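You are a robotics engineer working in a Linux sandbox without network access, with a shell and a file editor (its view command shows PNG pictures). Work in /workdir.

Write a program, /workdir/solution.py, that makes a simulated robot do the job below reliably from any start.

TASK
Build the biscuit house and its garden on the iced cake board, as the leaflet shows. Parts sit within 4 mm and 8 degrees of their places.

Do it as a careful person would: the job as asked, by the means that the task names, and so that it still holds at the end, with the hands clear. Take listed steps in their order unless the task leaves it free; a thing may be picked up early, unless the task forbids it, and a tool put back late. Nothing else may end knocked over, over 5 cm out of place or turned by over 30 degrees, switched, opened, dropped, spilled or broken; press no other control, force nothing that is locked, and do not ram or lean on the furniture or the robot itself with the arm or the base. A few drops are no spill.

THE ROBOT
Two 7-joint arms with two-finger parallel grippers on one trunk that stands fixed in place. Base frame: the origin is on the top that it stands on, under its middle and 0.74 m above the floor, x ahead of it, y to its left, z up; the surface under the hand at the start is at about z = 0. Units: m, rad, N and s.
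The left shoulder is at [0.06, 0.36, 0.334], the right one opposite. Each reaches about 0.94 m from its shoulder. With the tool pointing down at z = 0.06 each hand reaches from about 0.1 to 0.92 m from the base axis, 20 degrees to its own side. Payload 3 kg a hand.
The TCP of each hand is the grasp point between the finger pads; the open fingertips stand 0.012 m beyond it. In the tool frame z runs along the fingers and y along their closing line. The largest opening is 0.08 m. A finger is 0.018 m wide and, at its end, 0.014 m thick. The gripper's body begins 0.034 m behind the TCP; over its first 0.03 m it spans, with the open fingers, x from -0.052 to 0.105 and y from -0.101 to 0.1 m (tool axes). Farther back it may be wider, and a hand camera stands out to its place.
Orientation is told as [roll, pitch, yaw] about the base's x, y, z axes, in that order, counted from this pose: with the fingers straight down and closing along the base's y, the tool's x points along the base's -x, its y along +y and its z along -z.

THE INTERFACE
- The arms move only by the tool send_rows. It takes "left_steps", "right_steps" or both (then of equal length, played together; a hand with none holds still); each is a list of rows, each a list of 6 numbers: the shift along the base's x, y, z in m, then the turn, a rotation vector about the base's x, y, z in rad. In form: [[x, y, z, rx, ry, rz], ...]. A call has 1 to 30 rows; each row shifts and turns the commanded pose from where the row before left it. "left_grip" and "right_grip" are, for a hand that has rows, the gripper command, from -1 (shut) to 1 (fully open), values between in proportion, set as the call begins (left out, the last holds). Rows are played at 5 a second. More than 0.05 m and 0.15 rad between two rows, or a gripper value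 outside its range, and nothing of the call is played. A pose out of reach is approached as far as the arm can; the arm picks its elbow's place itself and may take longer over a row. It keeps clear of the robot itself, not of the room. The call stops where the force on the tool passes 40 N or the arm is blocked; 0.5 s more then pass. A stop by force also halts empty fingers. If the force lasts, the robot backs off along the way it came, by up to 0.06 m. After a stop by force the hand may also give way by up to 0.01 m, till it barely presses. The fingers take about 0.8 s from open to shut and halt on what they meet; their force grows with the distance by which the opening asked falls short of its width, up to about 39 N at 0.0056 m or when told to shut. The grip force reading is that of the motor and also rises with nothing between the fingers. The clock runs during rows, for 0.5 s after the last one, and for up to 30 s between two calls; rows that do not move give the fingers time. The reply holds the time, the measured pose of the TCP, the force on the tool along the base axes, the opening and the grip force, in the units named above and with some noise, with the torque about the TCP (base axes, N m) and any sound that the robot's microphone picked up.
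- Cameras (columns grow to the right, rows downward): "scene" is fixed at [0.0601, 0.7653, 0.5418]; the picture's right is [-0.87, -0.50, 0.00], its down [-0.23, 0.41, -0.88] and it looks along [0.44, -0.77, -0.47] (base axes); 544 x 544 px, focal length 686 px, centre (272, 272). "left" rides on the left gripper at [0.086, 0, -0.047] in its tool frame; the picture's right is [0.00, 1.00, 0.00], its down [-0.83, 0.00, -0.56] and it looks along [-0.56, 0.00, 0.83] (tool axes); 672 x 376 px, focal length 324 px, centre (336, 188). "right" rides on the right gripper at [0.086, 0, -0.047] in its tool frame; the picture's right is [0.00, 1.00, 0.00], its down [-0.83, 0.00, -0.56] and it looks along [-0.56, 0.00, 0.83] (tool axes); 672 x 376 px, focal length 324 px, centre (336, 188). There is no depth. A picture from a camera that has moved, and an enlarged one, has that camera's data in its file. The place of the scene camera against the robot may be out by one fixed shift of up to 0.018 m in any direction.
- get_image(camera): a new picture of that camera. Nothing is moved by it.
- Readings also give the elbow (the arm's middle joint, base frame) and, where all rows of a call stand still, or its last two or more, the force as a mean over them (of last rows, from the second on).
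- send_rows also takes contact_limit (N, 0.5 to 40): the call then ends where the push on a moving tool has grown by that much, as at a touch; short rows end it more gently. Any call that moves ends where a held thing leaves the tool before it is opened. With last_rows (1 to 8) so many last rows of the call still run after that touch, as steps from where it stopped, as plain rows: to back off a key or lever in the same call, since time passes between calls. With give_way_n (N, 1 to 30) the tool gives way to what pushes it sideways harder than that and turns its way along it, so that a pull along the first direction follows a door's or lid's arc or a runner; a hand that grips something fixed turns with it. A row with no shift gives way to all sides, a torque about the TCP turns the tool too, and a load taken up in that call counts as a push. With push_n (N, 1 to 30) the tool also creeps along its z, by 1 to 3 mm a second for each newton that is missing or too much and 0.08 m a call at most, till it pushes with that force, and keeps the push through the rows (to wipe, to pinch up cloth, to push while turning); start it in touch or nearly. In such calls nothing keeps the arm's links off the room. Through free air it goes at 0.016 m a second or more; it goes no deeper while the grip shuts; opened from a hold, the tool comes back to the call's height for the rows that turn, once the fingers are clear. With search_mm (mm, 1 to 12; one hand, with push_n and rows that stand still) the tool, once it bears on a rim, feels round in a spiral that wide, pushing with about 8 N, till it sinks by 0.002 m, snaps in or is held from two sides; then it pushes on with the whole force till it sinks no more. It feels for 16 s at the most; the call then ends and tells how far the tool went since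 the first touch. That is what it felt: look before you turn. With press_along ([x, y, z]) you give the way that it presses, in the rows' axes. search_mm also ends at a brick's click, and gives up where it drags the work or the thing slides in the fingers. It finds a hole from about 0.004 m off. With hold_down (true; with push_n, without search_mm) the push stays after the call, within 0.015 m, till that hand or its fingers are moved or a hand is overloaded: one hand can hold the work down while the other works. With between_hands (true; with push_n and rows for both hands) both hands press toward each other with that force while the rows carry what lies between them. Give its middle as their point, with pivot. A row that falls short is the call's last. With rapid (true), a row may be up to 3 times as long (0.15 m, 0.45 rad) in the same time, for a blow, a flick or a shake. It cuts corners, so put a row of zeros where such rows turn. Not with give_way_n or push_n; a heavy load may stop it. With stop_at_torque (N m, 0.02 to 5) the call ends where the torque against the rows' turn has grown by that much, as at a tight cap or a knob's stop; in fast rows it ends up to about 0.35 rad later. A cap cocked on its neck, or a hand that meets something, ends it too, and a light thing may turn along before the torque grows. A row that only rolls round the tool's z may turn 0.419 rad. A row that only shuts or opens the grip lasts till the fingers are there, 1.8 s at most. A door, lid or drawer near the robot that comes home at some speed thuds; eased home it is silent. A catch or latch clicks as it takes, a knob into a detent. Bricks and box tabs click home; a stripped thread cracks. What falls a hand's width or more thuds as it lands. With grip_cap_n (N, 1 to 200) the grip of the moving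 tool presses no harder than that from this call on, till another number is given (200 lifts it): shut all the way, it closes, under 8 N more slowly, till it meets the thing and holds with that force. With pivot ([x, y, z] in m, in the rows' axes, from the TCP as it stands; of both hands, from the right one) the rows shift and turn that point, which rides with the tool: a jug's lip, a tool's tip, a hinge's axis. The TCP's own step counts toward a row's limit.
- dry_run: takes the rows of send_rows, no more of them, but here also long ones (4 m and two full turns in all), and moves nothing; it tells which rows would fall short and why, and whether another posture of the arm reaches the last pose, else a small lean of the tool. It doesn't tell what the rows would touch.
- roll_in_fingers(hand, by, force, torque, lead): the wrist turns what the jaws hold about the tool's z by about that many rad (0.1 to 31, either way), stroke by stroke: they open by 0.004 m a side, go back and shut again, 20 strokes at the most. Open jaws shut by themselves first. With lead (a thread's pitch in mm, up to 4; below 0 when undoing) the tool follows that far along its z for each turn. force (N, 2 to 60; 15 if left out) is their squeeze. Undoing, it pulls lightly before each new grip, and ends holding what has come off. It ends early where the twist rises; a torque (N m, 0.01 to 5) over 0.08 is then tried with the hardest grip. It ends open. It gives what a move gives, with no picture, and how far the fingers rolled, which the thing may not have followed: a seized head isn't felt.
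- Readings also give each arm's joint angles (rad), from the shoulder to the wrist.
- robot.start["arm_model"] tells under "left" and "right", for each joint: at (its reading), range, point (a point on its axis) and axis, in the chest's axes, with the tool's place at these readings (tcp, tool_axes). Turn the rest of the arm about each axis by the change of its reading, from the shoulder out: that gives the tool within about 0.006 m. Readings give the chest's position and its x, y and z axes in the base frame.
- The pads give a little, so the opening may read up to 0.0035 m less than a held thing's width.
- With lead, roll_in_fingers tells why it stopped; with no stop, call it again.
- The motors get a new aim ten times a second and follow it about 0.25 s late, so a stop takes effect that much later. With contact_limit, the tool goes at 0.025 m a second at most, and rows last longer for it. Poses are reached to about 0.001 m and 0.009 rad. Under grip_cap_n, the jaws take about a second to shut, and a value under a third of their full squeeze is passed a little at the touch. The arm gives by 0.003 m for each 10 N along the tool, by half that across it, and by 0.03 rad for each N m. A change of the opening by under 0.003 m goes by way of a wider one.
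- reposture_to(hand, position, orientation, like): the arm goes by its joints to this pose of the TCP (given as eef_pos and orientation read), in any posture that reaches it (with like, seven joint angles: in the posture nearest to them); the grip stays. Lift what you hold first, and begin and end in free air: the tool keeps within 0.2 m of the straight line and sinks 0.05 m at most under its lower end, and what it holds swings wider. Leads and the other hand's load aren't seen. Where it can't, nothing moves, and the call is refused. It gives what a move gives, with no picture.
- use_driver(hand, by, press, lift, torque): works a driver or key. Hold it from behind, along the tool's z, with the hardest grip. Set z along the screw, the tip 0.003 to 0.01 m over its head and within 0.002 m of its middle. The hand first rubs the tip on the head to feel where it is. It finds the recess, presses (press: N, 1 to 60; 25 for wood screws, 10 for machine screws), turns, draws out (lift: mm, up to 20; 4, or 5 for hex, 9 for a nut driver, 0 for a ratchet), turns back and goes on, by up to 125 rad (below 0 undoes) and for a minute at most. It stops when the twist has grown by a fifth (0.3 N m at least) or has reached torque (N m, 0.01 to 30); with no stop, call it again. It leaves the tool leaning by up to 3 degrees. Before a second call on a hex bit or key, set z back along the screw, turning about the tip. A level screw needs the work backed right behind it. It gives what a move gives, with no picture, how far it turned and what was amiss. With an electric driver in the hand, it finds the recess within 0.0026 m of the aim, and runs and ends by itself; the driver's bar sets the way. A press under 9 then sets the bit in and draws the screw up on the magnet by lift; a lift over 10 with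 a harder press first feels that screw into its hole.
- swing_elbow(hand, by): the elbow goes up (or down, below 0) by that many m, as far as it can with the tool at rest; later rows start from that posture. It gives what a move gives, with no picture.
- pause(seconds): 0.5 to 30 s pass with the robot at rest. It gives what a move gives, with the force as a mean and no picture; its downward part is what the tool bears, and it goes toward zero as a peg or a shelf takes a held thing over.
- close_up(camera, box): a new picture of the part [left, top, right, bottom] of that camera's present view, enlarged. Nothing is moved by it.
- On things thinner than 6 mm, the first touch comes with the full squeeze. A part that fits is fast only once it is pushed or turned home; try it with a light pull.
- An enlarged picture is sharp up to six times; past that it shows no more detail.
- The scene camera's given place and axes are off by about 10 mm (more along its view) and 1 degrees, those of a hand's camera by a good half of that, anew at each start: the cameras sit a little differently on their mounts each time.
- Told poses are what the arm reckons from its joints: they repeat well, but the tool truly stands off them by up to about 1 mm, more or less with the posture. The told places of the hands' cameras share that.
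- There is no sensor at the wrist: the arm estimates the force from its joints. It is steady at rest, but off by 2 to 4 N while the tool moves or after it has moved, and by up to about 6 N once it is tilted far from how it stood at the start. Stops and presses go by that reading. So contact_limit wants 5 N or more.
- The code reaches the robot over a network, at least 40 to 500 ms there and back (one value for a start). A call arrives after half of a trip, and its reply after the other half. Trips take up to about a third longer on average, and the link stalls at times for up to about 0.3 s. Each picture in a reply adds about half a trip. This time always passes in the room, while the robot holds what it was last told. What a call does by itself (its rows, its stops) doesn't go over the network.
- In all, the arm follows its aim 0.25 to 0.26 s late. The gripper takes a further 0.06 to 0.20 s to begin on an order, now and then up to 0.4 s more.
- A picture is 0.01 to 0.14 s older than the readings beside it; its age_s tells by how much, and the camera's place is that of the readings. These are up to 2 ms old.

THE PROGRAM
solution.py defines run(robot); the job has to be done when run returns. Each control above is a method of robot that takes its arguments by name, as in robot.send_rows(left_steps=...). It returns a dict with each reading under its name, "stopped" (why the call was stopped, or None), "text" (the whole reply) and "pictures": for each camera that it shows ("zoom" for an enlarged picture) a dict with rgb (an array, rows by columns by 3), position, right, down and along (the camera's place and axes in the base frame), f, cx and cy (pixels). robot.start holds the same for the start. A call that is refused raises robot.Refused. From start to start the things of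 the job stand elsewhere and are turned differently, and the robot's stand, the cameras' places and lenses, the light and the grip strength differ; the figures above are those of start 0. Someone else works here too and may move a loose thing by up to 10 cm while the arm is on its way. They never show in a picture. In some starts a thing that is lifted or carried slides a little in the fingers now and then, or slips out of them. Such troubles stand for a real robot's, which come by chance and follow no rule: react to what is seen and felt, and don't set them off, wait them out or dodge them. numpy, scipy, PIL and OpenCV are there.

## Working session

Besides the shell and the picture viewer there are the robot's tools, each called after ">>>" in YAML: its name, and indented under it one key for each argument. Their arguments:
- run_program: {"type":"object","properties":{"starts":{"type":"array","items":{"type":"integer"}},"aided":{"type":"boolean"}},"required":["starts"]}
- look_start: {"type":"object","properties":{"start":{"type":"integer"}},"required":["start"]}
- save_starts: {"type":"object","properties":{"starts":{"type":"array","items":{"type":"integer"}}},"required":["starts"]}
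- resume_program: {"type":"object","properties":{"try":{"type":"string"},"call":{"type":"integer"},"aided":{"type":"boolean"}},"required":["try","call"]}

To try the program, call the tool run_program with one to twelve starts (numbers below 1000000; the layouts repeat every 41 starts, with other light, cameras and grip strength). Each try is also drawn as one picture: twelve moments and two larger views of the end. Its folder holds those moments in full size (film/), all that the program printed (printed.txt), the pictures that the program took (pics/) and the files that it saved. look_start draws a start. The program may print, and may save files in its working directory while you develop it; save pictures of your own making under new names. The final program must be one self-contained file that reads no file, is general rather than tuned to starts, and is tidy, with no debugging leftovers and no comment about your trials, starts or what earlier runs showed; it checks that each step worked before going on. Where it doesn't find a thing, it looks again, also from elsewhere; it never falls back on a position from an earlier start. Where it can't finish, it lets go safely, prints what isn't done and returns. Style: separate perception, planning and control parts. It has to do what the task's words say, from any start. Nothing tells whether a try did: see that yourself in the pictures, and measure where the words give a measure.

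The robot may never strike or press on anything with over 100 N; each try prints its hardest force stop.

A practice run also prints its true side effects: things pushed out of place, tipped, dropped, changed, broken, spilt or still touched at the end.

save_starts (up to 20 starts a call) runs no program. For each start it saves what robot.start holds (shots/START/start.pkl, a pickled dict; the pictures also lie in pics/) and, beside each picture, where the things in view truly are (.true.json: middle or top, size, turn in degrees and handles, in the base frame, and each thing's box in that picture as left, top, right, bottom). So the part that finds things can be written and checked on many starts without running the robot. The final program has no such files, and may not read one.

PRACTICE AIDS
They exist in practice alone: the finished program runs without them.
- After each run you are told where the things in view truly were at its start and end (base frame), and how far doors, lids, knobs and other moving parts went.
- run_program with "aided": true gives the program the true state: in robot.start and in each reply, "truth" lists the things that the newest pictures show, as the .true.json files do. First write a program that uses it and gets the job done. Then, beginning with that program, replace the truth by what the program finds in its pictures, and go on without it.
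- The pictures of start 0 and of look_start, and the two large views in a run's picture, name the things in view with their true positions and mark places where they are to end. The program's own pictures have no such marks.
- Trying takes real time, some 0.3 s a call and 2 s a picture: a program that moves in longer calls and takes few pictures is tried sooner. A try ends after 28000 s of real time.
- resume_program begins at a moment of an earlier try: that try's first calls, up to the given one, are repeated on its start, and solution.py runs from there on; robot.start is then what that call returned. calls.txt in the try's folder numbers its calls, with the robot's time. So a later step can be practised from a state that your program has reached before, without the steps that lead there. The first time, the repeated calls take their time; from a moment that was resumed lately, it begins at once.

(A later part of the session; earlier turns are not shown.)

```bash
cd /workdir && cat src/60_task.py
```

```text
# ======================================================================================
# Control: the job
# ======================================================================================

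TRIES = 10
NUDGES = [(0, 0), (0, 1.2), (0, -1.2), (1.5, 0), (-1.5, 0)]  # mm along and across a part that does not go in at once
# How far a part may be from its place: as a rule, as the task allows, and to count as being there at all.
WELL, ALLOWED, ROUGHLY = (2.8 * MM, 5 * DEGREE), (4 * MM, 8 * DEGREE), (20 * MM, 35 * DEGREE)

# Views as (bearing, dip) in degrees: of the board for the left camera (the right one mirrors them),
# and of points round the board (mm) that together take in the whole work area.
BOARD_VIEWS = [(0, 85), (-45, 70), (-90, 40), (-150, 55), (0, 40), (60, 55)]
SURVEY = [((0, 290), [(-90, 70), (0, 55), (-45, 55), (60, 70)]),
          ((-190, 40), [(-150, 70), (-90, 70)]),
          ((-190, -170), [(-120, 55), (90, 70), (180, 70)]),
          ((40, -320), [(-90, 70), (0, 55), (-45, 55), (60, 70)])]
INSPECTION = [((10, 40), [(-90, 45), (0, 40)]), ((0, -50), [(0, 70), (80, 45)])]


def heading(bearing, dip):
    """The wish to look in a certain direction."""
    direction = turn(Z * bearing * DEGREE) @ turn(Y * dip * DEGREE) @ X
    return lambda along: 4 * angle(along, direction) ** 2


def new_side(part, views):
    """The wish to see a part across the lines of sight of some views, and a plate's face if they do not show it."""
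    lines = np.reshape([unit(part.middle - view.eye) for view in views], (-1, 3))
    face = part.pose[:3, 1] * part.kind.is_plate

    def wish(along):
        edge_on = 1 - np.abs(lines @ face).max(initial=abs(along @ face))
        return 2 * ((lines @ along) ** 2).max(initial=0) + 5 * edge_on ** 2 + (along[2] + 0.5) ** 2

    return wish


class Builder:
    """Does the job step by step, and checks each step by sight and by touch."""

    def __init__(self, robot):
        self.body = Body(robot)
        self.world = None
        self.transfer = None  # the one under way
        self.busy = {}  # for a hand that is at work, the postures that its arm is about to pass through
        self.last_seen = None  # where a part went missing
        self.tries = Counter()  # for each place

    # ---- Getting about ----------------------------------------------------------------

    def space(self, hand, *without, other_parked=True):
        body, other = self.body, OTHER[hand]
        postures = [PARKED if other_parked and other not in self.busy else body.posture(other), *self.busy.get(other, [])]
        other_arm = body.arms[other].balls(np.array(postures), body.on_tool(other))
        return Space(self.world, body.arms[hand], other_arm, (body.load(hand), *without))

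    def travel(self, hand, posture):
        """Bring an arm to a posture by a free route."""
        body = self.body
        if np.abs(body.posture(hand) - posture).max() < 0.02:
            return
        space, on_tool = self.space(hand, other_parked=False), body.on_tool(hand)
        for _ in range(3):
            route = space.route(body.posture(hand), posture, on_tool)
            if route and all(body.swing(hand, body.posture(hand), stop) for stop in route):
                return
        raise Setback(f"there is no free route for the {hand} arm")

    def is_parked(self, hand):
        return np.abs(self.body.posture(hand) - PARKED).max() < 0.15

    def park(self, hand):
        if hand not in self.busy and not self.is_parked(hand):
            self.travel(hand, PARKED)

    def look(self, points, wish, distance=0.3, hands=HANDS, focus=None):
        """A view of points from a free hand, from the direction that best meets a wish."""
        def option(hand):
            yield 0.3 * self.is_parked(hand)
            return (yield from self.space(hand).viewpoint(self.body.posture(hand), points, wish, distance))

        choice = choose(option(hand) for hand in hands if hand not in self.busy)
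        if choice is None:
            raise Setback("there is no place to look from")
        hand, posture = choice
        self.park(OTHER[hand])
        self.travel(hand, posture)
        return self.body.view(hand, focus)

    def come_to(self, hand, stance):
        self.busy = {side: [] for side in (hand, *self.body.held)}
        self.park(OTHER[hand])
        self.travel(hand, stance.postures[0])
        if not self.body.can_glide(hand, [stance.tool, shifted(stance.tool, stance.way_out)]):
            raise Setback(f"the {hand} arm cannot reach in from here")
        self.busy[hand] = list(stance.postures)

    # ---- Finding things ---------------------------------------------------------------

    def find_board(self):
        """Look down from high over the table till the board is seen, then learn it and the cameras exactly."""
        body = self.body
        for x, y in ((0.38, 0.03), (0.36, -0.1), (0.4, 0.2), (0.5, 0.05)):
            body.glide("left", pose((x, y, 0.36), turn(0.5 * Y) @ TOOL_DOWN))
            fit = see_board(body.view("left"), np.arange(0, 360, 4) * DEGREE)
            yaw = np.arctan2(fit.pose[1, 0], fit.pose[0, 0])
            fit = see_board(body.view("left", apply(fit.pose, MARKS.vertices)), [yaw])
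            if fit.good and fit.count > 100:
                break
        else:
            raise Setback("the cake board is not to be seen")
        self.world = World(levelled(fit.pose))
        marks, sightings = apply(self.world.board, MARKS.vertices), {}
        for hand, side in zip(HANDS, (1, -1)):
            for bearing, dip in BOARD_VIEWS:
                view = self.look(marks, heading(side * bearing, dip), 0.26, [hand], marks)
                fit = see_board(view, [yaw])
                if fit.good:
                    sightings[view] = fit.pose
            if sum(view.lens is body.lenses[hand] for view in sightings) < 2:
                raise Setback(f"the {hand} camera does not make out the board")
        self.world = World(calibrate(sightings))
        return list(sightings)

    def survey(self, spots):
        return [self.look(apply(self.world.board, np.array([(x, y, 0)]) * MM), heading(*way))
                for (x, y), ways in spots for way in ways]

    def explore(self):
        views = self.find_board() + self.survey(SURVEY)
        self.world = World(recalibrate(views, self.world.board))
        check_slots(views, self.world)
        take_stock(views, self.world)

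    def review(self, views):
        """Measure again, or count as missing, each part that the views do not show as it was."""
        for part in [part for part in self.world.parts if seems_moved(part, views, self.world)]:
            if not self.measure(part, []):
                self.world.parts.remove(part)
                self.last_seen = part.middle

    def seek(self):
        """Look for the missing parts: round where one was last seen, then everywhere."""
        world, views = self.world, []
        if self.last_seen is not None:
            below, first = apply(inverse(world.board), self.last_seen)[:2] / MM, RANDOM.uniform(0, 90)
            views = self.survey([(below, [(first + bearing, 65) for bearing in range(0, 360, 90)])])
            take_stock(views, world)
        if world.missing():
            aslant = RANDOM.uniform(-40, 40)
            views += self.survey([(at, [(bearing + aslant, dip) for bearing, dip in ways]) for at, ways in SURVEY + INSPECTION])
            take_stock(views, world)
        self.review(views)

    def measure(self, part, views):
        """Bring a part's pose up to date, adding views from other sides till it is certain; tells whether it is there."""
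        hand = next((hand for hand in HANDS if self.body.load(hand) is part), None)
        for count in range(2, 5):
            try:
                while len(views) < count:
                    views = views + [self.look(part.points, new_side(part, views), 0.23, focus=part.points)]
            except Setback:
                if not views or hand and hand not in self.body.held:
                    raise
            if hand:
                leeway = leeway_in_hand(part, self.body.tool(hand))
                fit = track(part.kind, part.pose, leeway, views, self.world.cloud(part))
            else:
                fit = refit(part, views, self.world)
            if fit.certain or len(views) < count:
                break
        if fit.good:
            part.pose = part.kind.like(fit.pose, part.pose)
        return fit.good

    def confirm(self, part, views):
        if not self.measure(part, views):
            raise Setback(f"the {part.kind.name} is not where it was", part)

    # ---- Taking and setting down ------------------------------------------------------

    def take(self, transfer):
        body, hand, part, stance = self.body, transfer.hand, transfer.part, transfer.taking
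        planned, lifted = part.pose, shifted(stance.tool, stance.way_out)
        body.set_fingers(hand, stance.opening)
        self.come_to(hand, stance)
        view = body.view(hand, part.points)
        fit = fit_outline(part.kind, part.pose, slack((2, 2, 0.7), 0.5), [view], self.world.cloud(part))
        if not (fit.good and part.is_at(fit.pose, WELL)):
            self.confirm(part, [view])
            if not part.is_at(planned, WELL):
                raise Setback("it is not quite where it was")
        if not self.grasp(transfer):
            self.confirm(part, [body.view(hand, part.points)])
            raise Setback("the fingers did not get round it")
        body.glide(hand, lifted, GENTLE)
        if not body.is_at(hand, lifted, 10 * MM):
            body.feel(hand, stance.tool, 3)
            self.withdraw(hand, stance.opening, stance.way_in)
            raise Setback("it could not be lifted")

    def grasp(self, transfer):
        """Reach in and shut the fingers; tells whether they hold the part, and comes back out if not."""
        body, hand, stance = self.body, transfer.hand, transfer.taking
        body.glide(hand, shifted(stance.tool, 0.6 * stance.way_in), GENTLE)
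        arrived = body.feel(hand, stance.tool, 1) or body.is_at(hand, stance.tool, 3.5 * MM)
        if arrived:
            body.set_fingers(hand, 0, transfer.part.kind.squeeze)
        if arrived and abs(body.opening(hand) - transfer.grip.width) < 3.5 * MM:
            body.held[hand] = transfer.part, replace(transfer.grip, tool=inverse(stance.goal) @ body.tool(hand))
        else:
            self.withdraw(hand, stance.opening, shifted(stance.tool, stance.way_in)[:3, 3] - body.tool(hand)[:3, 3])
        return hand in body.held

    def withdraw(self, hand, opening, way):
        self.body.held.pop(hand, None)
        self.body.set_fingers(hand, opening)
        self.body.glide(hand, shifted(self.body.tool(hand), way), GENTLE)

    def choose_setting(self, transfer):
        """The stance in which to set the held part in its place, or else to put it aside, or None."""
        space, (part, grip) = self.space(transfer.hand), self.body.held[transfer.hand]
        stance = transfer.place and choose([space.setting(part.kind, grip, transfer.place.pose)])
        for suits in (transfer.suits, anyhow):
            stance = stance or choose([space.aside(part.kind, grip, suits)])
        return stance

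    def aim(self, hand, stance):
        """Carry a part to a stance and see how it sits in the fingers; gives the tool pose that makes up for that."""
        body, (part, grip) = self.body, self.body.held[hand]
        target = stance.tool @ inverse(grip.tool)
        self.come_to(hand, stance)
        self.measure(part, [body.view(hand, part.points)])
        grip.tool = inverse(part.pose) @ body.tool(hand)
        tool = part.kind.like(target, part.pose) @ grip.tool
        change = difference(stance.tool, tool)
        if length(change[:3]) > 4 * MM or length(change[3:]) > 6 * DEGREE:
            raise Setback("it has slid in the fingers")
        return tool

    def hand_over(self, transfer):
        """Pass the held part to the other hand; gives the stance in which that sets it down, or None."""
        body, giver, taker, part = self.body, transfer.hand, OTHER[transfer.hand], transfer.part
        self.busy = {}
        meeting = choose([handover(self.space(giver), self.space(taker, part), *body.held[giver], transfer.place)])
        if not meeting:
            return None
        giving, takeover = meeting
        body.glide(giver, self.aim(giver, giving), GENTLE)
        body.set_fingers(taker, takeover.taking.opening)
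        self.come_to(taker, takeover.taking)
        if not self.grasp(takeover):
            raise Setback("the other hand did not get hold of it")
        self.transfer = takeover
        self.withdraw(giver, giving.opening, giving.way_out)
        del self.busy[giver]
        return self.choose_setting(takeover)

    def set_down(self, hand, stance):
        body, (part, grip) = self.body, self.body.held[hand]
        tool = self.aim(hand, stance)
        if not self.seat(hand, tool, part.kind.like(stance.goal, part.pose) @ grip.tool):
            body.glide(hand, shifted(tool, stance.way_in), GENTLE)
            for other in list(self.world.parts):
                if other is not part and lies_over(part, other):
                    self.confirm(other, [])
            raise Setback("it met something on the way down")
        self.withdraw(hand, stance.opening, stance.way_out)
        part.pose = stance.goal
        self.confirm(part, [body.view(side, part.points) for side in HANDS])

    def seat(self, hand, tool, deepest):
        """Lower a held part till the hand is at tool, or touches down near deepest; if it is hindered, try beside it."""
        body, part = self.body, self.body.load(hand)
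        height = (part.kind.sinks + 6) * MM
        for nudge in np.array(NUDGES) * MM @ part.pose[:3, :2].T * (1, 1, 0):
            body.glide(hand, shifted(tool, nudge + height * Z), GENTLE)
            arrived = body.feel(hand, shifted(tool, nudge), 3 if part.kind in RAILS or part.kind.is_round else 1)
            if arrived or (body.tool(hand) - deepest)[2, 3] < 3.5 * MM:
                return True
            height = (body.tool(hand) - tool)[2, 3] + 5 * MM
        return False

    def let_go(self, hand):
        """Lower what a hand holds onto a free spot, till it touches, and leave it there."""
        body, (part, grip) = self.body, self.body.held[hand]
        stance = choose([self.space(hand).laying(part.kind, grip, anyhow)])
        if stance:
            self.come_to(hand, stance)
        height = (part.skin[:, 2] - self.world.floor(part.skin)).min()
        body.glide(hand, shifted(body.tool(hand), -height * Z), CREEP, TOUCH)
        self.withdraw(hand, min(grip.width + GAPE, WIDEST), 0.08 * Z)

    # ---- The leaflet's steps ----------------------------------------------------------

    def sitting(self, place, within):
        """The part that sits at a place, or None."""
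        return next((part for part in self.world.parts if part.kind is place.kind and part.is_at(place.pose, within)
                     and part not in map(self.body.load, HANDS)), None)

    def spare(self):
        """The parts that sit at no place."""
        used = [self.sitting(place, ROUGHLY) for place in self.world.places]
        return [part for part in self.world.parts if part not in used]

    def built_on(self, place):
        """The last of the parts that were set on top of a place, or None."""
        later = [other for step in self.world.steps[::-1] for other in step
                 if place not in step and self.world.places.index(other) > self.world.places.index(place)]
        for other in later:
            if (part := self.sitting(other, ROUGHLY)) and lies_over(other, place):
                return self.built_on(other) or part
        return None

    def is_filled(self, place):
        lenient = self.tries[place] > 3 or self.built_on(place)
        return self.sitting(place, ALLOWED if lenient else WELL)

    def open_places(self):
        """The places still to fill in the first step that is not done."""
        steps = ([place for place in step if not self.is_filled(place)] for step in self.world.steps)
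        return next(filter(None, steps), [])

    def plan(self, place):
        """The next transfer that serves to fill a place."""
        def spaces(*without):
            return [self.space(hand, *without) for hand in HANDS]

        there, spare = self.sitting(place, ROUGHLY), self.spare()
        parts = [there] if there else [part for part in spare if part.kind is place.kind]
        obstacle = self.built_on(place) or next((part for part in spare if lies_over(part, place)), None)
        parts = [obstacle] if obstacle else parts
        for part in parts:
            if part in spare and not part.stands:
                self.confirm(part, [])
        if obstacle and obstacle.kind is not place.kind:
            return plan_removal(spaces(obstacle), obstacle)
        transfer = plan_transfer({part: spaces(part) for part in parts}, place)
        if transfer or not parts:
            return transfer
        part = parts[0]
        crowd = sorted((other for other in spare if other is not part), key=partial(crowding, part, place), reverse=True)
        for count, other in enumerate(crowd[:4], 1):
            if plan_transfer({part: spaces(part, *crowd[:count])}, place):
                transfer = plan_removal(spaces(other), other)
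                break
        return transfer or not part.stands and plan_removal(spaces(part), part)

    def advance(self, places):
        """Make one try at filling one of the places."""
        self.busy = {hand: [] for hand in self.body.held}
        if self.busy and self.transfer.place not in places:
            self.transfer.place = None
        place = self.busy and self.transfer.place or min(places, key=self.tries.__getitem__)
        self.tries[place] += 1
        if not self.busy:
            if self.world.missing():
                self.seek()
            self.transfer = self.plan(place)
            if not self.transfer:
                raise Setback(f"no {place.kind.name} can be brought to its place")
            self.take(self.transfer)
        stance = self.choose_setting(self.transfer) or self.hand_over(self.transfer)
        if not stance:
            self.let_go(self.transfer.hand)
            raise Setback("it could not be set on its foot as it was held", self.transfer.part)
        self.set_down(self.transfer.hand, stance)

    def build(self):
        self.explore()
        for _ in range(3):
            while (places := self.open_places()) and max(self.tries[place] for place in places) < TRIES:
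                try:
                    self.advance(places)
                except Setback as setback:
                    print(f"At the {places[0].kind.name}: {setback}.")
                    if setback.lost:
                        self.world.parts.remove(setback.lost)
                        self.last_seen = setback.lost.middle
            if places:
                raise Setback("too many tries have failed")
            self.busy = {}
            self.review(self.survey(INSPECTION))
            if not self.open_places():
                return

    def stand_back(self):
        for hand in list(self.body.held):
            self.let_go(hand)
        self.busy = {}
        for hand in HANDS if self.world else ():
            self.park(hand)

    def not_done(self):
        if self.world is None:
            return [kind.name for kind, _ in PLACES]
        return [place.kind.name for place in self.world.places if not self.sitting(place, ALLOWED)]


def run(robot):
    builder = Builder(robot)
    for stage in (builder.build, builder.stand_back):
        try:
            stage()
        except (Setback, robot.Refused) as trouble:
            print(f"Stopped: {trouble}.")
    missing = builder.not_done()
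    print(f"Not in its place: {', '.join(missing)}." if missing else "The house and its garden are built.")
```

```bash
cd /workdir && cat src/30_see.py
```

```text
# ======================================================================================
# Perception
# ======================================================================================

# For each colour, the hue (degrees) and the saturation at which it begins, is full, fades and ends.
TINTS = {
    "biscuit": ((17, 21, 31, 35), (0.42, 0.54, 1, 2)),
    "chocolate": ((-8, 2, 21, 25), (0.2, 0.3, 0.72, 0.85)),
    "red": ((-20, -10, 9, 14), (0.48, 0.6, 1, 2)),
    "green": ((80, 100, 150, 165), (0.18, 0.3, 1, 2)),
    "yellow": ((36, 41, 56, 64), (0.58, 0.7, 1, 2)),
    "orange": ((10, 15, 28, 33), (0.66, 0.78, 1, 2)),
    "purple": ((-115, -100, -60, -40), (0.22, 0.36, 1, 2)),
    "mark": ((0, 10, 34, 44), (0.12, 0.24, 1, 2)),
}
PIPING = 2 * MM  # the width of the white lines on the biscuits
WHITE = 170  # the level to which the board's icing is brought in each camera


@dataclass(eq=False)
class Part:
    kind: Kind
    pose: np.ndarray

    @property
    def middle(self):
        return self.kind.middle(self.pose)

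    @property
    def points(self):
        return apply(self.pose, self.kind.probes)

    @property
    def skin(self):
        return apply(self.pose, self.kind.skin)

    @property
    def stands(self):
        """Whether it is a plate on its foot."""
        return self.kind.is_plate and angle(self.pose[:3, 2], Z) < 30 * DEGREE

    def is_at(self, frame, within):
        return np.less(self.kind.offset(self.pose, frame), within).all()


@dataclass(eq=False)
class Lens:
    """What is learnt about an arm's camera: how it truly sits on its mount, and its colour cast."""
    arm: Arm
    mount: np.ndarray = field(default_factory=lambda: np.eye(4))
    gains: np.ndarray = field(default_factory=lambda: np.ones(3))


class World:
    """What is known of the board, the parts and the room."""

    def __init__(self, board):
        self.board = board
        self.parts = []
        self.steps = [[Part(kind, board @ frame) for kind, frame in step] for step in LEAFLET]
        self.places = [place for step in self.steps for place in step]
        self.slots = [Part(kind, board @ frame) for kind, frame in SLOTS]
        self.fixtures = apply(board, np.vstack([ICING, SLOT_RAILS]))
        self.supports = Boxes(SUPPORTS, board)
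        self.furniture = [Boxes(FURNITURE, board), Boxes(LEAFLET_ZONE, board @ LEAFLET_STAND)]
        self.area = Boxes(WORK_AREA, board)

    def cloud(self, *without):
        """Points on all the small things."""
        return np.vstack([self.fixtures] + [part.skin for part in self.parts if part not in without])

    def room(self, points):
        """How far points are from the furniture."""
        return np.min([boxes.distance(points) for boxes in self.furniture], 0)

    def floor(self, points):
        """The height of the board, the tray or the table under points."""
        flat = apply(inverse(self.board), points)[..., None, :2]
        over = (np.abs(flat - self.supports.middle[:, :2]) <= self.supports.half[:, :2]).all(-1)
        tops = self.supports.limits[:, 2, 1]
        return self.board[2, 3] + np.where(over, tops, tops.min()).max(-1)

    def missing(self):
        """A kind for each part whose place is not known."""
        return list((Counter(kind for kind, _ in PLACES) - Counter(part.kind for part in self.parts)).elements())


class View:
    """One picture of a hand camera. robot_balls stand for what the robot itself hides in it."""

    def __init__(self, picture, lens, posture, robot_balls):
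        axes = np.column_stack([picture["right"], picture["down"], picture["along"]])
        self.told = pose(picture["position"], turn(turn_vector(axes)))
        self.focal, self.centre = picture["f"], np.array([picture["cx"], picture["cy"]]) - 0.5
        self.rgb = cv2.GaussianBlur(np.asarray(picture["rgb"], np.float32), (0, 0), 0.7)
        self.size = np.array(self.rgb.shape[1::-1])
        self.lens, self.posture, self.robot_balls = lens, posture, robot_balls
        self.tints = {}
        self.place()

    def place(self):
        """Reckon where the camera truly was, by what is known of it and its arm now."""
        self.frame = self.lens.arm.error(self.posture) @ self.told @ self.lens.mount
        self.eye = self.frame[:3, 3]

    def project(self, points):
        """The pixels of points, and the size of a pixel at each."""
        local = apply(inverse(self.frame), points)
        scale = np.maximum(local[..., 2], MM) / self.focal
        return local[..., :2] / scale[..., None] + self.centre, scale

    def rays(self, pixels):
        return balls((pixels - self.centre) / self.focal, 1) @ self.frame[:3, :3].T

    def read(self, image, points):
        """The values of an image at a two-dimensional array of points; 0 outside it."""
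        pixels = np.clip(self.project(points)[0], -9, 9999).astype(np.float32)
        return cv2.remap(image, pixels, None, cv2.INTER_LINEAR)

    def tint(self, colour):
        """How well each pixel has this colour, in per cent."""
        if colour == "white" and colour not in self.tints:
            self.tints[colour] = np.uint8(np.interp((self.rgb * self.lens.gains).min(2) / WHITE, (0.35, 1), (0, 100)))
        if colour not in self.tints:
            hue, saturation, value = cv2.split(cv2.cvtColor(self.rgb * np.float32(self.lens.gains), cv2.COLOR_RGB2HSV))
            hues, saturations = TINTS[colour]
            self.tints[colour] = np.uint8(np.interp((hue + 180) % 360 - 180, hues, (0, 100, 100, 0))
                                          * np.interp(saturation, saturations, (0, 1, 1, 0))
                                          * np.interp(saturation * value, (4, 9), (0, 1)))
        return self.tints[colour]

    def shows(self, points, cloud):
        """Which points are in the picture and not behind the robot or the cloud."""
        pixels = self.project(points)[0]
        inside = ((pixels > 5) & (pixels < self.size - 6)).all(1)
        if inside.any():
            inside[inside] = ~hidden(self.eye, points[inside], np.vstack([self.robot_balls, balls(cloud, 0.7 * GRAIN)]))
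        return inside

    def covered(self, blockers):
        """The pixels on which balls appear."""
        pixels, scale = self.project(blockers[:, :3])
        radii = blockers[:, 3] / scale
        near = (scale * self.focal > blockers[:, 3]) & (np.abs(pixels - self.size / 2) < self.size / 2 + radii[:, None]).all(1)
        mask = np.zeros(self.rgb.shape[:2], np.uint8)
        circles = np.round(np.c_[pixels, radii][near]).astype(int)
        small = circles[:, 2] <= 4
        for u, v, r in circles[~small].tolist():
            cv2.circle(mask, (u, v), r, 1, -1)
        circles = circles[small & ((circles[:, :2] >= 0) & (circles[:, :2] < self.size)).all(1)]
        for r in np.unique(circles[:, 2]):
            dots = np.zeros_like(mask)
            dots[tuple(circles[circles[:, 2] == r, 1::-1].T)] = 1
            mask |= cv2.dilate(dots, cv2.getStructuringElement(cv2.MORPH_ELLIPSE, (2 * r + 1,) * 2))
        return mask > 0


def hidden(eye, points, blockers):
    """Which points have one of the balls between them and the eye."""
    rays, others, radii = points - eye, blockers[:, :3] - eye, blockers[:, 3]
    axis, spans = rays.mean(0), length(others)
    near = angle(others, axis) < angle(rays, axis).max() + np.arcsin(np.minimum(1, radii / spans))
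    near &= spans < length(rays).max()
    along = unit(rays) @ others[near].T
    passed = along > np.sqrt(np.maximum(spans[near] ** 2 - radii[near] ** 2, 0))
    return (passed & (along < length(rays)[:, None] - MM)).any(1)


# ---- Fitting a known shape to the edges in pictures -----------------------------------

@dataclass
class Fit:
    pose: np.ndarray
    count: int  # the number of points on the visible outline that lie on an edge of the right colour
    missed: int  # and the number that do not
    roughness: float  # their mean distance from it, from 0 to 1 for those that missed
    doubt: float  # how far a corner may be off

    @property
    def support(self):
        return self.count / max(self.count + self.missed, 1)

    @property
    def good(self):
        return self.support > 0.6 and self.count >= 12

    @property
    def certain(self):
        return self.good and self.roughness < 0.3 and self.doubt < 1.5 * MM


def slack(shifts_mm, turns_degrees, axes=np.eye(3), lever=np.zeros(3)):
    """How far a pose may be off along and about some axes, as a matrix that scales six unit errors.

    The lever leads from the point that the part would turn about to its middle.
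    """
    result = np.kron(np.eye(2), axes) * np.r_[np.ones(3) * shifts_mm * MM, np.ones(3) * turns_degrees * DEGREE]
    result[:3] += np.cross(result[3:].T, lever).T
    return result


def trace(view, colour, points, outward, reach):
    """Seek the border of a colour across an outline.

    Gives how far out it lies at each point, whether it was found, and whether it could have been:
    against a background of the same colour it cannot.
    """
    scale = view.project(points)[1]
    half = int(min(2 * reach / np.median(scale), 160)) + 12
    steps = np.arange(-half, half + 1) / 2
    line = points[:, None] + (scale[:, None] * steps)[..., None] * outward[:, None]
    sideways = (unit(np.cross(outward, points - view.eye)) * scale[:, None])[:, None]
    rgb, tint = (np.mean([view.read(image, line + k * sideways) for k in (-1, 0, 1)], 0)
                 for image in (view.rgb, view.tint(colour)))
    tint = grey_closing(tint / 100, (1, 1 + 2 * int(PIPING / np.median(scale))))
    slope = length(gaussian_filter1d(rgb, 1.2, axis=1, order=1))
    within = np.roll(maximum_filter1d(tint, 5, axis=1), 4, 1)
    beyond = np.roll(minimum_filter1d(tint, 5, axis=1), -5, 1)
    contrast = np.clip(within - beyond, 0, 1)
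    peak = (slope >= np.roll(slope, 1, 1)) & (slope > np.roll(slope, -1, 1)) & (np.abs(steps) < steps[-1] - 4)
    score = peak * (contrast > 0.3) * (slope > 0.8) * contrast * np.sqrt(slope) / (1 + (steps / steps[-1]) ** 2)
    row, best = np.arange(len(points)), score.argmax(1)
    before, top, after = (slope[row, best + k] for k in (-1, 0, 1))
    offsets = (steps[best] + 0.25 * (before - after) / np.minimum(before - 2 * top + after, -1e-6)) * scale
    return offsets, score[row, best] > 0, beyond[:, half] < 0.5


def borders(view, kind, frame, reach, cloud):
    """The visible outline of a part: points, outward directions, and what trace finds there."""
    result = [(np.zeros((0, 3)), np.zeros((0, 3)), np.zeros(0), np.zeros(0, bool), np.zeros(0, bool))]
    for colour, solid in kind.coats.items():
        points, outward = solid.outline(apply(inverse(frame), view.eye))
        points, outward = apply(frame, points), outward @ frame[:3, :3].T
        rest = [apply(frame, other.skin) for other in kind.coats.values() if other is not solid]
        seen = view.shows(points, np.vstack([cloud] + rest))
        if seen.any():
            result.append((points[seen], outward[seen]) + trace(view, colour, points[seen], outward[seen], reach))
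    return tuple(map(np.concatenate, zip(*result)))


def fit_outline(kind, guess, leeway, views, cloud, reaches=(5, 3, 2, 1.5), start=None):
    """Move a part from its guessed pose, within a leeway made by slack, onto its edges in the views.

    Each view may be shifted a little against the others, and may show the part a little swollen or shrunk.
    """
    stiffness = block_diag(np.linalg.inv(leeway @ leeway.T), np.eye(4 * len(views)) / (0.3 * MM) ** 2)
    frame = guess if start is None else start
    for reach in np.array(reaches) * MM:
        traced = [borders(view, kind, frame, reach + 0.5 * MM, cloud) for view in views]
        points, outward, offsets, found, telling = map(np.concatenate, zip(*traced))
        middle = kind.middle(frame)
        rates = np.c_[outward, np.cross(points - middle, outward), block_diag(*(balls(one[1], 1) for one in traced))]
        drift = np.r_[middle - kind.middle(guess), difference(guess, frame)[3:], np.zeros(4 * len(views))]
        step = np.zeros(len(drift))
        for width in (2, 1, 0.6, 0.4, 0.3, 0.3):
            weighted = rates.T * found / (1 + ((rates @ step - offsets) / (width * reach)) ** 2) / MM ** 2
            spread = np.linalg.inv(weighted @ rates + stiffness)
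            step = spread @ (weighted @ offsets - stiffness @ drift)
        frame = shifted(about(middle, step[3:6]) @ frame, step[:3])
    misses = np.where(found, np.minimum(np.abs(rates @ step - offsets) / reach, 1), 1)
    on_edge = misses < 1
    counted = on_edge | telling
    extremes = kind.solid.vertices * (Z if kind.is_round else 1)
    levers = np.cross((apply(frame, extremes) - middle)[:, None], np.eye(3))
    corners = np.concatenate([np.broadcast_to(np.eye(3), levers.shape), levers], 2)
    doubt = np.sqrt(np.einsum("nij,jk,nik->n", corners, spread[:6, :6], corners).max())
    return Fit(frame, on_edge.sum(), (telling & ~on_edge).sum(), misses[counted].mean() if counted.any() else 1, doubt)


# ---- The board and the cameras --------------------------------------------------------

def levelled(board):
    return pose((*board[:2, 3], BOARD_HEIGHT), turn(Z * np.arctan2(board[1, 0], board[0, 0])))


def match_board(view, yaws):
    """The board's rough pose, from a likeness of it slid over the picture as laid flat, and how alike they are."""
    cell, half = 2.5 * MM, 84
    ray = view.rays(view.centre[None])[0]
    ahead = view.eye + ray * (BOARD_HEIGHT - view.eye[2]) / ray[2]
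    ground = ahead + np.insert(np.mgrid[-200:200, -200:200].transpose(1, 2, 0) * cell, 2, 0, 2)
    valid = view.read(np.float32(~view.covered(view.robot_balls)), ground)
    flat = np.log(view.read(view.rgb.min(2), ground) + 10)

    def detail(image, weight):
        fine, coarse = (cv2.GaussianBlur(image * weight, (0, 0), s) / (cv2.GaussianBlur(weight, (0, 0), s) + 1e-3)
                        for s in (1.2, 8))
        return np.clip(fine - coarse, -0.4, 0.4) * weight

    flat, matches = detail(flat, np.float32(valid > 0.99)), []
    sheet = np.array([(-116, -156, 0), (116, -156, 0), (116, 156, 0), (-116, 156, 0)]) * MM
    for yaw in yaws:
        axes = turn(Z * yaw)
        likeness = np.zeros((2 * half + 1,) * 2, np.float32)
        for polygon, shade in [(sheet, 1)] + [(strip, -0.3) for strip in MARKS.strips]:
            cv2.fillConvexPoly(likeness, np.int32(((polygon @ axes.T)[:, 1::-1] / cell + half) * 16), shade, shift=4)
        scores = cv2.matchTemplate(flat, detail(likeness, np.ones_like(likeness)), cv2.TM_CCORR)
        row, column = np.unravel_index(scores.argmax(), scores.shape)
        matches.append((scores.max(), pose(ground[row + half, column + half], axes)))
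    return max(matches, key=lambda match: match[0])[1]


def see_board(view, yaws):
    """Fit the board in one view; also sets the camera's colour gains from its white icing."""
    rough = match_board(view, yaws)
    sheet = apply(rough, np.insert(np.mgrid[-0.1:0.1:20j, -0.14:0.14:20j].reshape(2, -1).T, 2, 0, 1))
    sheet = sheet[view.shows(sheet, np.zeros((0, 3)))]
    if len(sheet) > 50:
        white = np.median(view.read(view.rgb, sheet[None])[0], 0)
        view.lens.gains = WHITE / white
    return fit_outline(BOARD, rough, slack(8, (1, 1, 4)), [view], apply(rough, ICING), (7, 5, 3, 2, 1.2, 1.2))


def calibrate(sightings):
    """From the board's pose in each of several views, learn the mounts and the joints; gives its true pose."""
    board, lenses, lines = levelled(next(iter(sightings.values()))), list({view.lens: 0 for view in sightings}), []
    for view, seen in sightings.items():
        points, outward, offsets, found, _ = borders(view, BOARD, seen, 1.2 * MM, apply(seen, ICING))
        normals = unit(outward + unit(view.eye - points) * (offsets / length(view.eye - points))[:, None])
        lines.append((view, apply(inverse(seen), points[found]), normals[found] @ view.frame[:3, :3]))
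    # The unknowns and their usual sizes: the board's place and turn; each mount and its joints; each view's own error.
    sizes = np.r_[0.05, 0.05, 0.0002, 0.1, np.tile([0.005] * 3 + [0.01] * 3 + [0.0015] * 7, len(lenses)),
                  np.tile([0.0001] * 3 + [0.0003] * 4, len(lines))]
    start, values = board, np.zeros(len(sizes))
    for width in np.geomspace(20, 0.3, 10) * MM:
        shared, own, gaps = [], [], []
        for (view, points, normals), error in zip(lines, values[-7 * len(lines):].reshape(-1, 7)):
            points, normals = apply(board, points), normals @ view.frame[:3, :3].T
            axes, pivots = view.lens.arm.joints(view.lens.arm.motions(view.posture)[0])
            by_mount = -np.c_[normals @ view.frame[:3, :3], np.cross(points - view.eye, normals) @ view.frame[:3, :3]]
            by_joints = -(np.cross(axes, points[:, None] - pivots) * normals[:, None]).sum(2)
            shared.append(np.hstack([normals, np.cross(points - board[:3, 3], normals)[:, 2:]]
                                    + [np.c_[by_mount, by_joints] * (lens is view.lens) for lens in lenses]))
            own.append(balls(by_mount, 1))
            gaps.append(((points - view.eye) * normals).sum(1) + own[-1] @ error)
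        rates, gaps = np.c_[np.vstack(shared), block_diag(*own)], np.concatenate(gaps)
        weighted = rates.T / (1 + (gaps / width) ** 2) / (0.3 * MM) ** 2
        values -= np.linalg.solve(weighted @ rates + np.diag(sizes ** -2), weighted @ gaps + values / sizes ** 2)
        board = shifted(start @ pose(axes=turn(Z * values[3])), values[:3])
        for lens, learnt in zip(lenses, values[4:-7 * len(lines)].reshape(-1, 13)):
            lens.mount, lens.arm.offsets = pose(learnt[:3], turn(learnt[3:6])), learnt[6:].copy()
        for view in sightings:
            view.place()
    return board


def recalibrate(views, board):
    """Calibrate with every view that shows some of the marks near where they are expected."""
    fits = {view: fit_outline(BOARD, board, slack(3, 1), [view], apply(board, ICING), (4, 3, 2, 1.2)) for view in views}
    board = calibrate({view: fit.pose for view, fit in fits.items() if fit.support > 0.8 and fit.count > 25})
    for view in views:
        view.place()
    return board


# ---- Finding parts --------------------------------------------------------------------

class Evidence:
    """Scores poses of a kind by whether they fall on its colour, where nothing known accounts for that."""

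    def __init__(self, kind, views, cloud):
        self.kind, self.views, self.fresh, self.gaps, self.excused = kind, views, [], [], []
        self.probes = (kind.probes - kind.solid.middle) * (1 - MM / kind.solid.half)
        for view in views:
            known = view.covered(np.vstack([view.robot_balls, balls(cloud, 0.7 * GRAIN)]))
            fresh = np.uint8((view.tint(kind.colour) > 40) & ~known)
            fresh = cv2.morphologyEx(fresh, cv2.MORPH_OPEN, np.ones((2, 2), np.uint8))
            piping = np.ones((1 + 2 * round(view.focal / 110),) * 2, np.uint8)
            fresh = cv2.morphologyEx(fresh, cv2.MORPH_CLOSE, piping)
            others = np.max([view.tint(colour) for colour in {*TINTS, *kind.coats} - {"mark"}], 0) > 60
            self.fresh.append(np.argwhere(fresh)[:, ::-1])
            self.gaps.append(np.float16(cv2.distanceTransform(1 - fresh, cv2.DIST_L2, 3).clip(0, 999)))
            self.excused.append(np.float16(np.where(known, 0, np.where(others, -0.3, -1))))

    def score(self, middles, axes, blur):
        """Summed over the views: 1 if all of the part is on fresh colour, down to -1 if blur away from it."""
        points = middles[:, None] + self.probes @ axes.transpose(0, 2, 1)
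        total = np.zeros(len(middles))
        for view, gaps, excused in zip(self.views, self.gaps, self.excused):
            pixels, scale = view.project(points)
            inside = ((pixels >= 0) & (pixels <= view.size - 1)).all(2)
            column, row = np.int32(pixels[inside] + 0.5).T
            marks = np.zeros(inside.shape)
            marks[inside] = np.maximum(1 - 2 * gaps[row, column] * scale[inside] / blur, excused[row, column])
            total += marks.mean(1)
        return total

    def climb(self, middles, axes, leeway, allowed=lambda middles, axes: True):
        """Improve many guesses side by side by ever smaller random steps; gives the best pose."""
        for size, blur, keep in zip(np.geomspace(1, 0.1, 20), np.geomspace(14, 3, 20), np.geomspace(32, 4, 20)):
            best = np.argsort(-self.score(middles, axes, blur * MM))[:int(keep)]
            steps = RANDOM.normal(size=(len(best), 14, 6)) * (RANDOM.random((len(best), 14, 6)) < 0.6) @ leeway.T * size
            steps[:, 0] = 0
            middles = (middles[best, None] + steps[..., :3]).reshape(-1, 3)
            axes = turn(steps[..., 3:].reshape(-1, 3)) @ np.repeat(axes[best], 14, 0)
            scores = np.where(allowed(middles, axes), self.score(middles, axes, blur * MM), -99).reshape(-1, 14)
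            winners = (np.arange(len(best)) * 14 + scores.argmax(1))[np.argsort(-scores.max(1))]
            middles, axes = middles[winners], axes[winners]
        return pose(middles[0] - axes[0] @ self.kind.solid.middle, axes[0])

    def guesses(self, world):
        """Middles and axes of random resting poses that each put a point of the part on a fresh pixel."""
        corners = self.kind.solid.vertices - self.kind.solid.middle
        result = [(np.zeros((0, 3)), np.zeros((0, 3, 3)))]
        for view, pixels in zip(self.views, self.fresh):
            count = min(2500, 2 * len(pixels))
            if count:
                axes = resting_axes(self.kind, RANDOM.integers(len(self.kind.rests), size=count), RANDOM.uniform(0, 360, count))
                rays = view.rays(RANDOM.choice(pixels, count))
                arms = (axes @ RANDOM.choice(self.probes, count)[..., None])[..., 0]
                heights = arms[:, 2] - (axes[:, 2] @ corners.T).min(1)
                middles = np.tile(world.board[:3, 3], (count, 1))
                for _ in range(2):
                    spans = (world.floor(middles) + heights - view.eye[2]) / np.minimum(rays[:, 2], -0.01)
                    middles = view.eye + spans[:, None] * rays - arms
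                result.append((middles, axes))
        return map(np.concatenate, zip(*result))


def resting_axes(kind, rests, yaws):
    return Rotation.from_euler("xyz", np.c_[np.array(kind.rests)[rests], yaws], degrees=True).as_matrix()


def ways_to_lie(kind, guess):
    """The axes of the resting poses that look much like a guessed pose."""
    if kind.is_round:
        ways = [(rest, yaw) for rest, (tip, _) in enumerate(kind.rests) for yaw in range(0, 360, 60 if tip % 180 else 360)]
        return resting_axes(kind, *np.array(ways).T)
    ups, result = resting_axes(kind, np.arange(len(kind.rests)), np.zeros(len(kind.rests)))[:, 2], []
    for quarter, up in itertools.product(Rotation.create_group("O").as_matrix(), ups):
        axes = guess[:3, :3] @ quarter
        if angle(axes @ up, Z) < 60 * DEGREE and (abs(quarter[1, 1]) > 0.5 or not kind.is_plate):
            level = pose(axes=turn(unit(np.cross(axes @ up, Z)) * angle(axes @ up, Z)) @ axes)
            if all(kind.offset(level, pose(axes=other))[1] > 10 * DEGREE for other in result):
                result.append(level[:3, :3])
    return result


def fit_resting(kind, guess, views, world, cloud):
    """Fit a loose part: flat on what is under it, unless a tilted pose is clearly better."""
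    middle, corners = kind.middle(guess), kind.solid.vertices - kind.solid.middle
    leeway, fits = slack((5, 5, 0.3), (0.3, 0.3, 40 if kind.is_round else 12)), []
    for axes in ways_to_lie(kind, guess):
        drop = middle[2] + (corners @ axes[2]).min() - world.floor(middle)
        fits.append(fit_outline(kind, pose(middle - axes @ kind.solid.middle - drop * Z, axes), leeway, views, cloud))
    fits.sort(key=lambda fit: fit.roughness)
    tilted = min((fit_outline(kind, start, slack(5, 15), views, cloud, (7, 5, 3, 2, 1.5))
                  for start in [guess] + [fit.pose for fit in fits[:3]]), key=lambda fit: fit.roughness)
    return tilted if not fits or tilted.roughness < fits[0].roughness - 0.1 else fits[0]


def nearest_views(views, point, count=6):
    """The views that have a point in them, the most detailed first."""
    showing = [view for view in views if view.shows(point[None], np.zeros((0, 3)))[0]]
    return sorted(showing, key=lambda view: view.project(point)[1])[:count]


def search(kind, views, world):
    """Find one more part of a kind anywhere in the views; gives a Fit or None."""
    cloud = world.cloud()
    evidence, solids = Evidence(kind, views, cloud), cKDTree(cloud)

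    def allowed(middles, axes):
        points = middles[:, None] + evidence.probes[:12] @ axes.transpose(0, 2, 1)
        above = (points[..., 2] - world.floor(points)).min(1, initial=0) > -3 * MM
        return above & (world.area.distance(middles) < 0) & (world.room(middles) > 5 * MM)

    middles, axes = evidence.guesses(world)
    scores = np.where(allowed(middles, axes), evidence.score(middles, axes, 14 * MM), -99)
    for _ in range(4):
        if scores.max(initial=0) < 0.5:
            break
        near = (length(middles - middles[scores.argmax()]) < kind.radius) & (scores > -99)
        scores[near] = -99
        guess = evidence.climb(middles[near], axes[near], slack((9, 9, 3), (6, 6, 14)), allowed)
        close = nearest_views(views, kind.middle(guess))
        if len(close) > 1:
            fit = fit_resting(kind, guess, close, world, cloud)
            if fit.good and np.mean(solids.query(apply(fit.pose, kind.probes))[0] < 2.5 * MM) < 0.5:
                return fit
    return None


def leeway_at_rest(part):
    """How a part can be off while it rests: along and leaning if it stands between rails, else on the level."""
    if part.stands:
        return slack((4, 1, 0.5), (4, 0.7, 1.5), part.pose[:3, :3], part.middle - part.pose[:3, 3])
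    return slack((4, 4, 1), (2, 2, 6))


def leeway_in_hand(part, tool):
    """How a held part can be off: it slides and turns between the pads."""
    return slack((2, 0.5, 2), (1.2, 3, 1.2), tool[:3, :3], part.middle - apply(tool, PAD))


def track(kind, guess, leeway, views, cloud):
    """Fit a part that should be near a guessed pose, also if it has slid or tipped somewhat."""
    fit = fit_outline(kind, guess, leeway, views, cloud)
    if fit.support > 0.85:
        return fit
    steps = RANDOM.normal(size=(900, 6)) * RANDOM.uniform(1, 4, (900, 1)) @ leeway.T
    found = Evidence(kind, views, cloud).climb(kind.middle(guess) + steps[:, :3], turn(steps[:, 3:]) @ guess[:3, :3], leeway)
    other = fit_outline(kind, guess, 3 * leeway, views, cloud, start=found)
    return other if other.count * other.support > 1.15 * fit.count * fit.support else fit


def refit(part, views, world):
    """Fit a resting part anew; a loose one may lie some other way than it seemed to."""
    cloud = world.cloud(part)
    if not part.stands and part.middle[2] < world.board[2, 3] + 0.04:
        return fit_resting(part.kind, part.pose, views, world, cloud)
    return track(part.kind, part.pose, leeway_at_rest(part), views, cloud)


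def check_slots(views, world):
    """Add to the world the parts that the views show in the tray's slots."""
    expected = World(world.board)
    expected.parts = expected.slots
    for part in expected.parts:
        close = nearest_views(views, part.middle)
        if close and (fit := refit(part, close, expected)).support > 0.45:
            world.parts.append(Part(part.kind, fit.pose))


def take_stock(views, world):
    """Add to the world the missing parts that the views show, the large ones first."""
    for kind in sorted(world.missing(), key=lambda kind: -len(kind.skin)):
        if fit := search(kind, views, world):
            world.parts.append(Part(kind, fit.pose))


def seems_moved(part, views, world):
    """Whether the views speak against a part's being where it was."""
    close = nearest_views(views, part.middle)
    fit = close and fit_outline(part.kind, part.pose, leeway_at_rest(part), close, world.cloud(part))
    return bool(fit) and (fit.missed >= 12 and not fit.good or not part.is_at(fit.pose, (2.5 * MM, 4 * DEGREE)))
```

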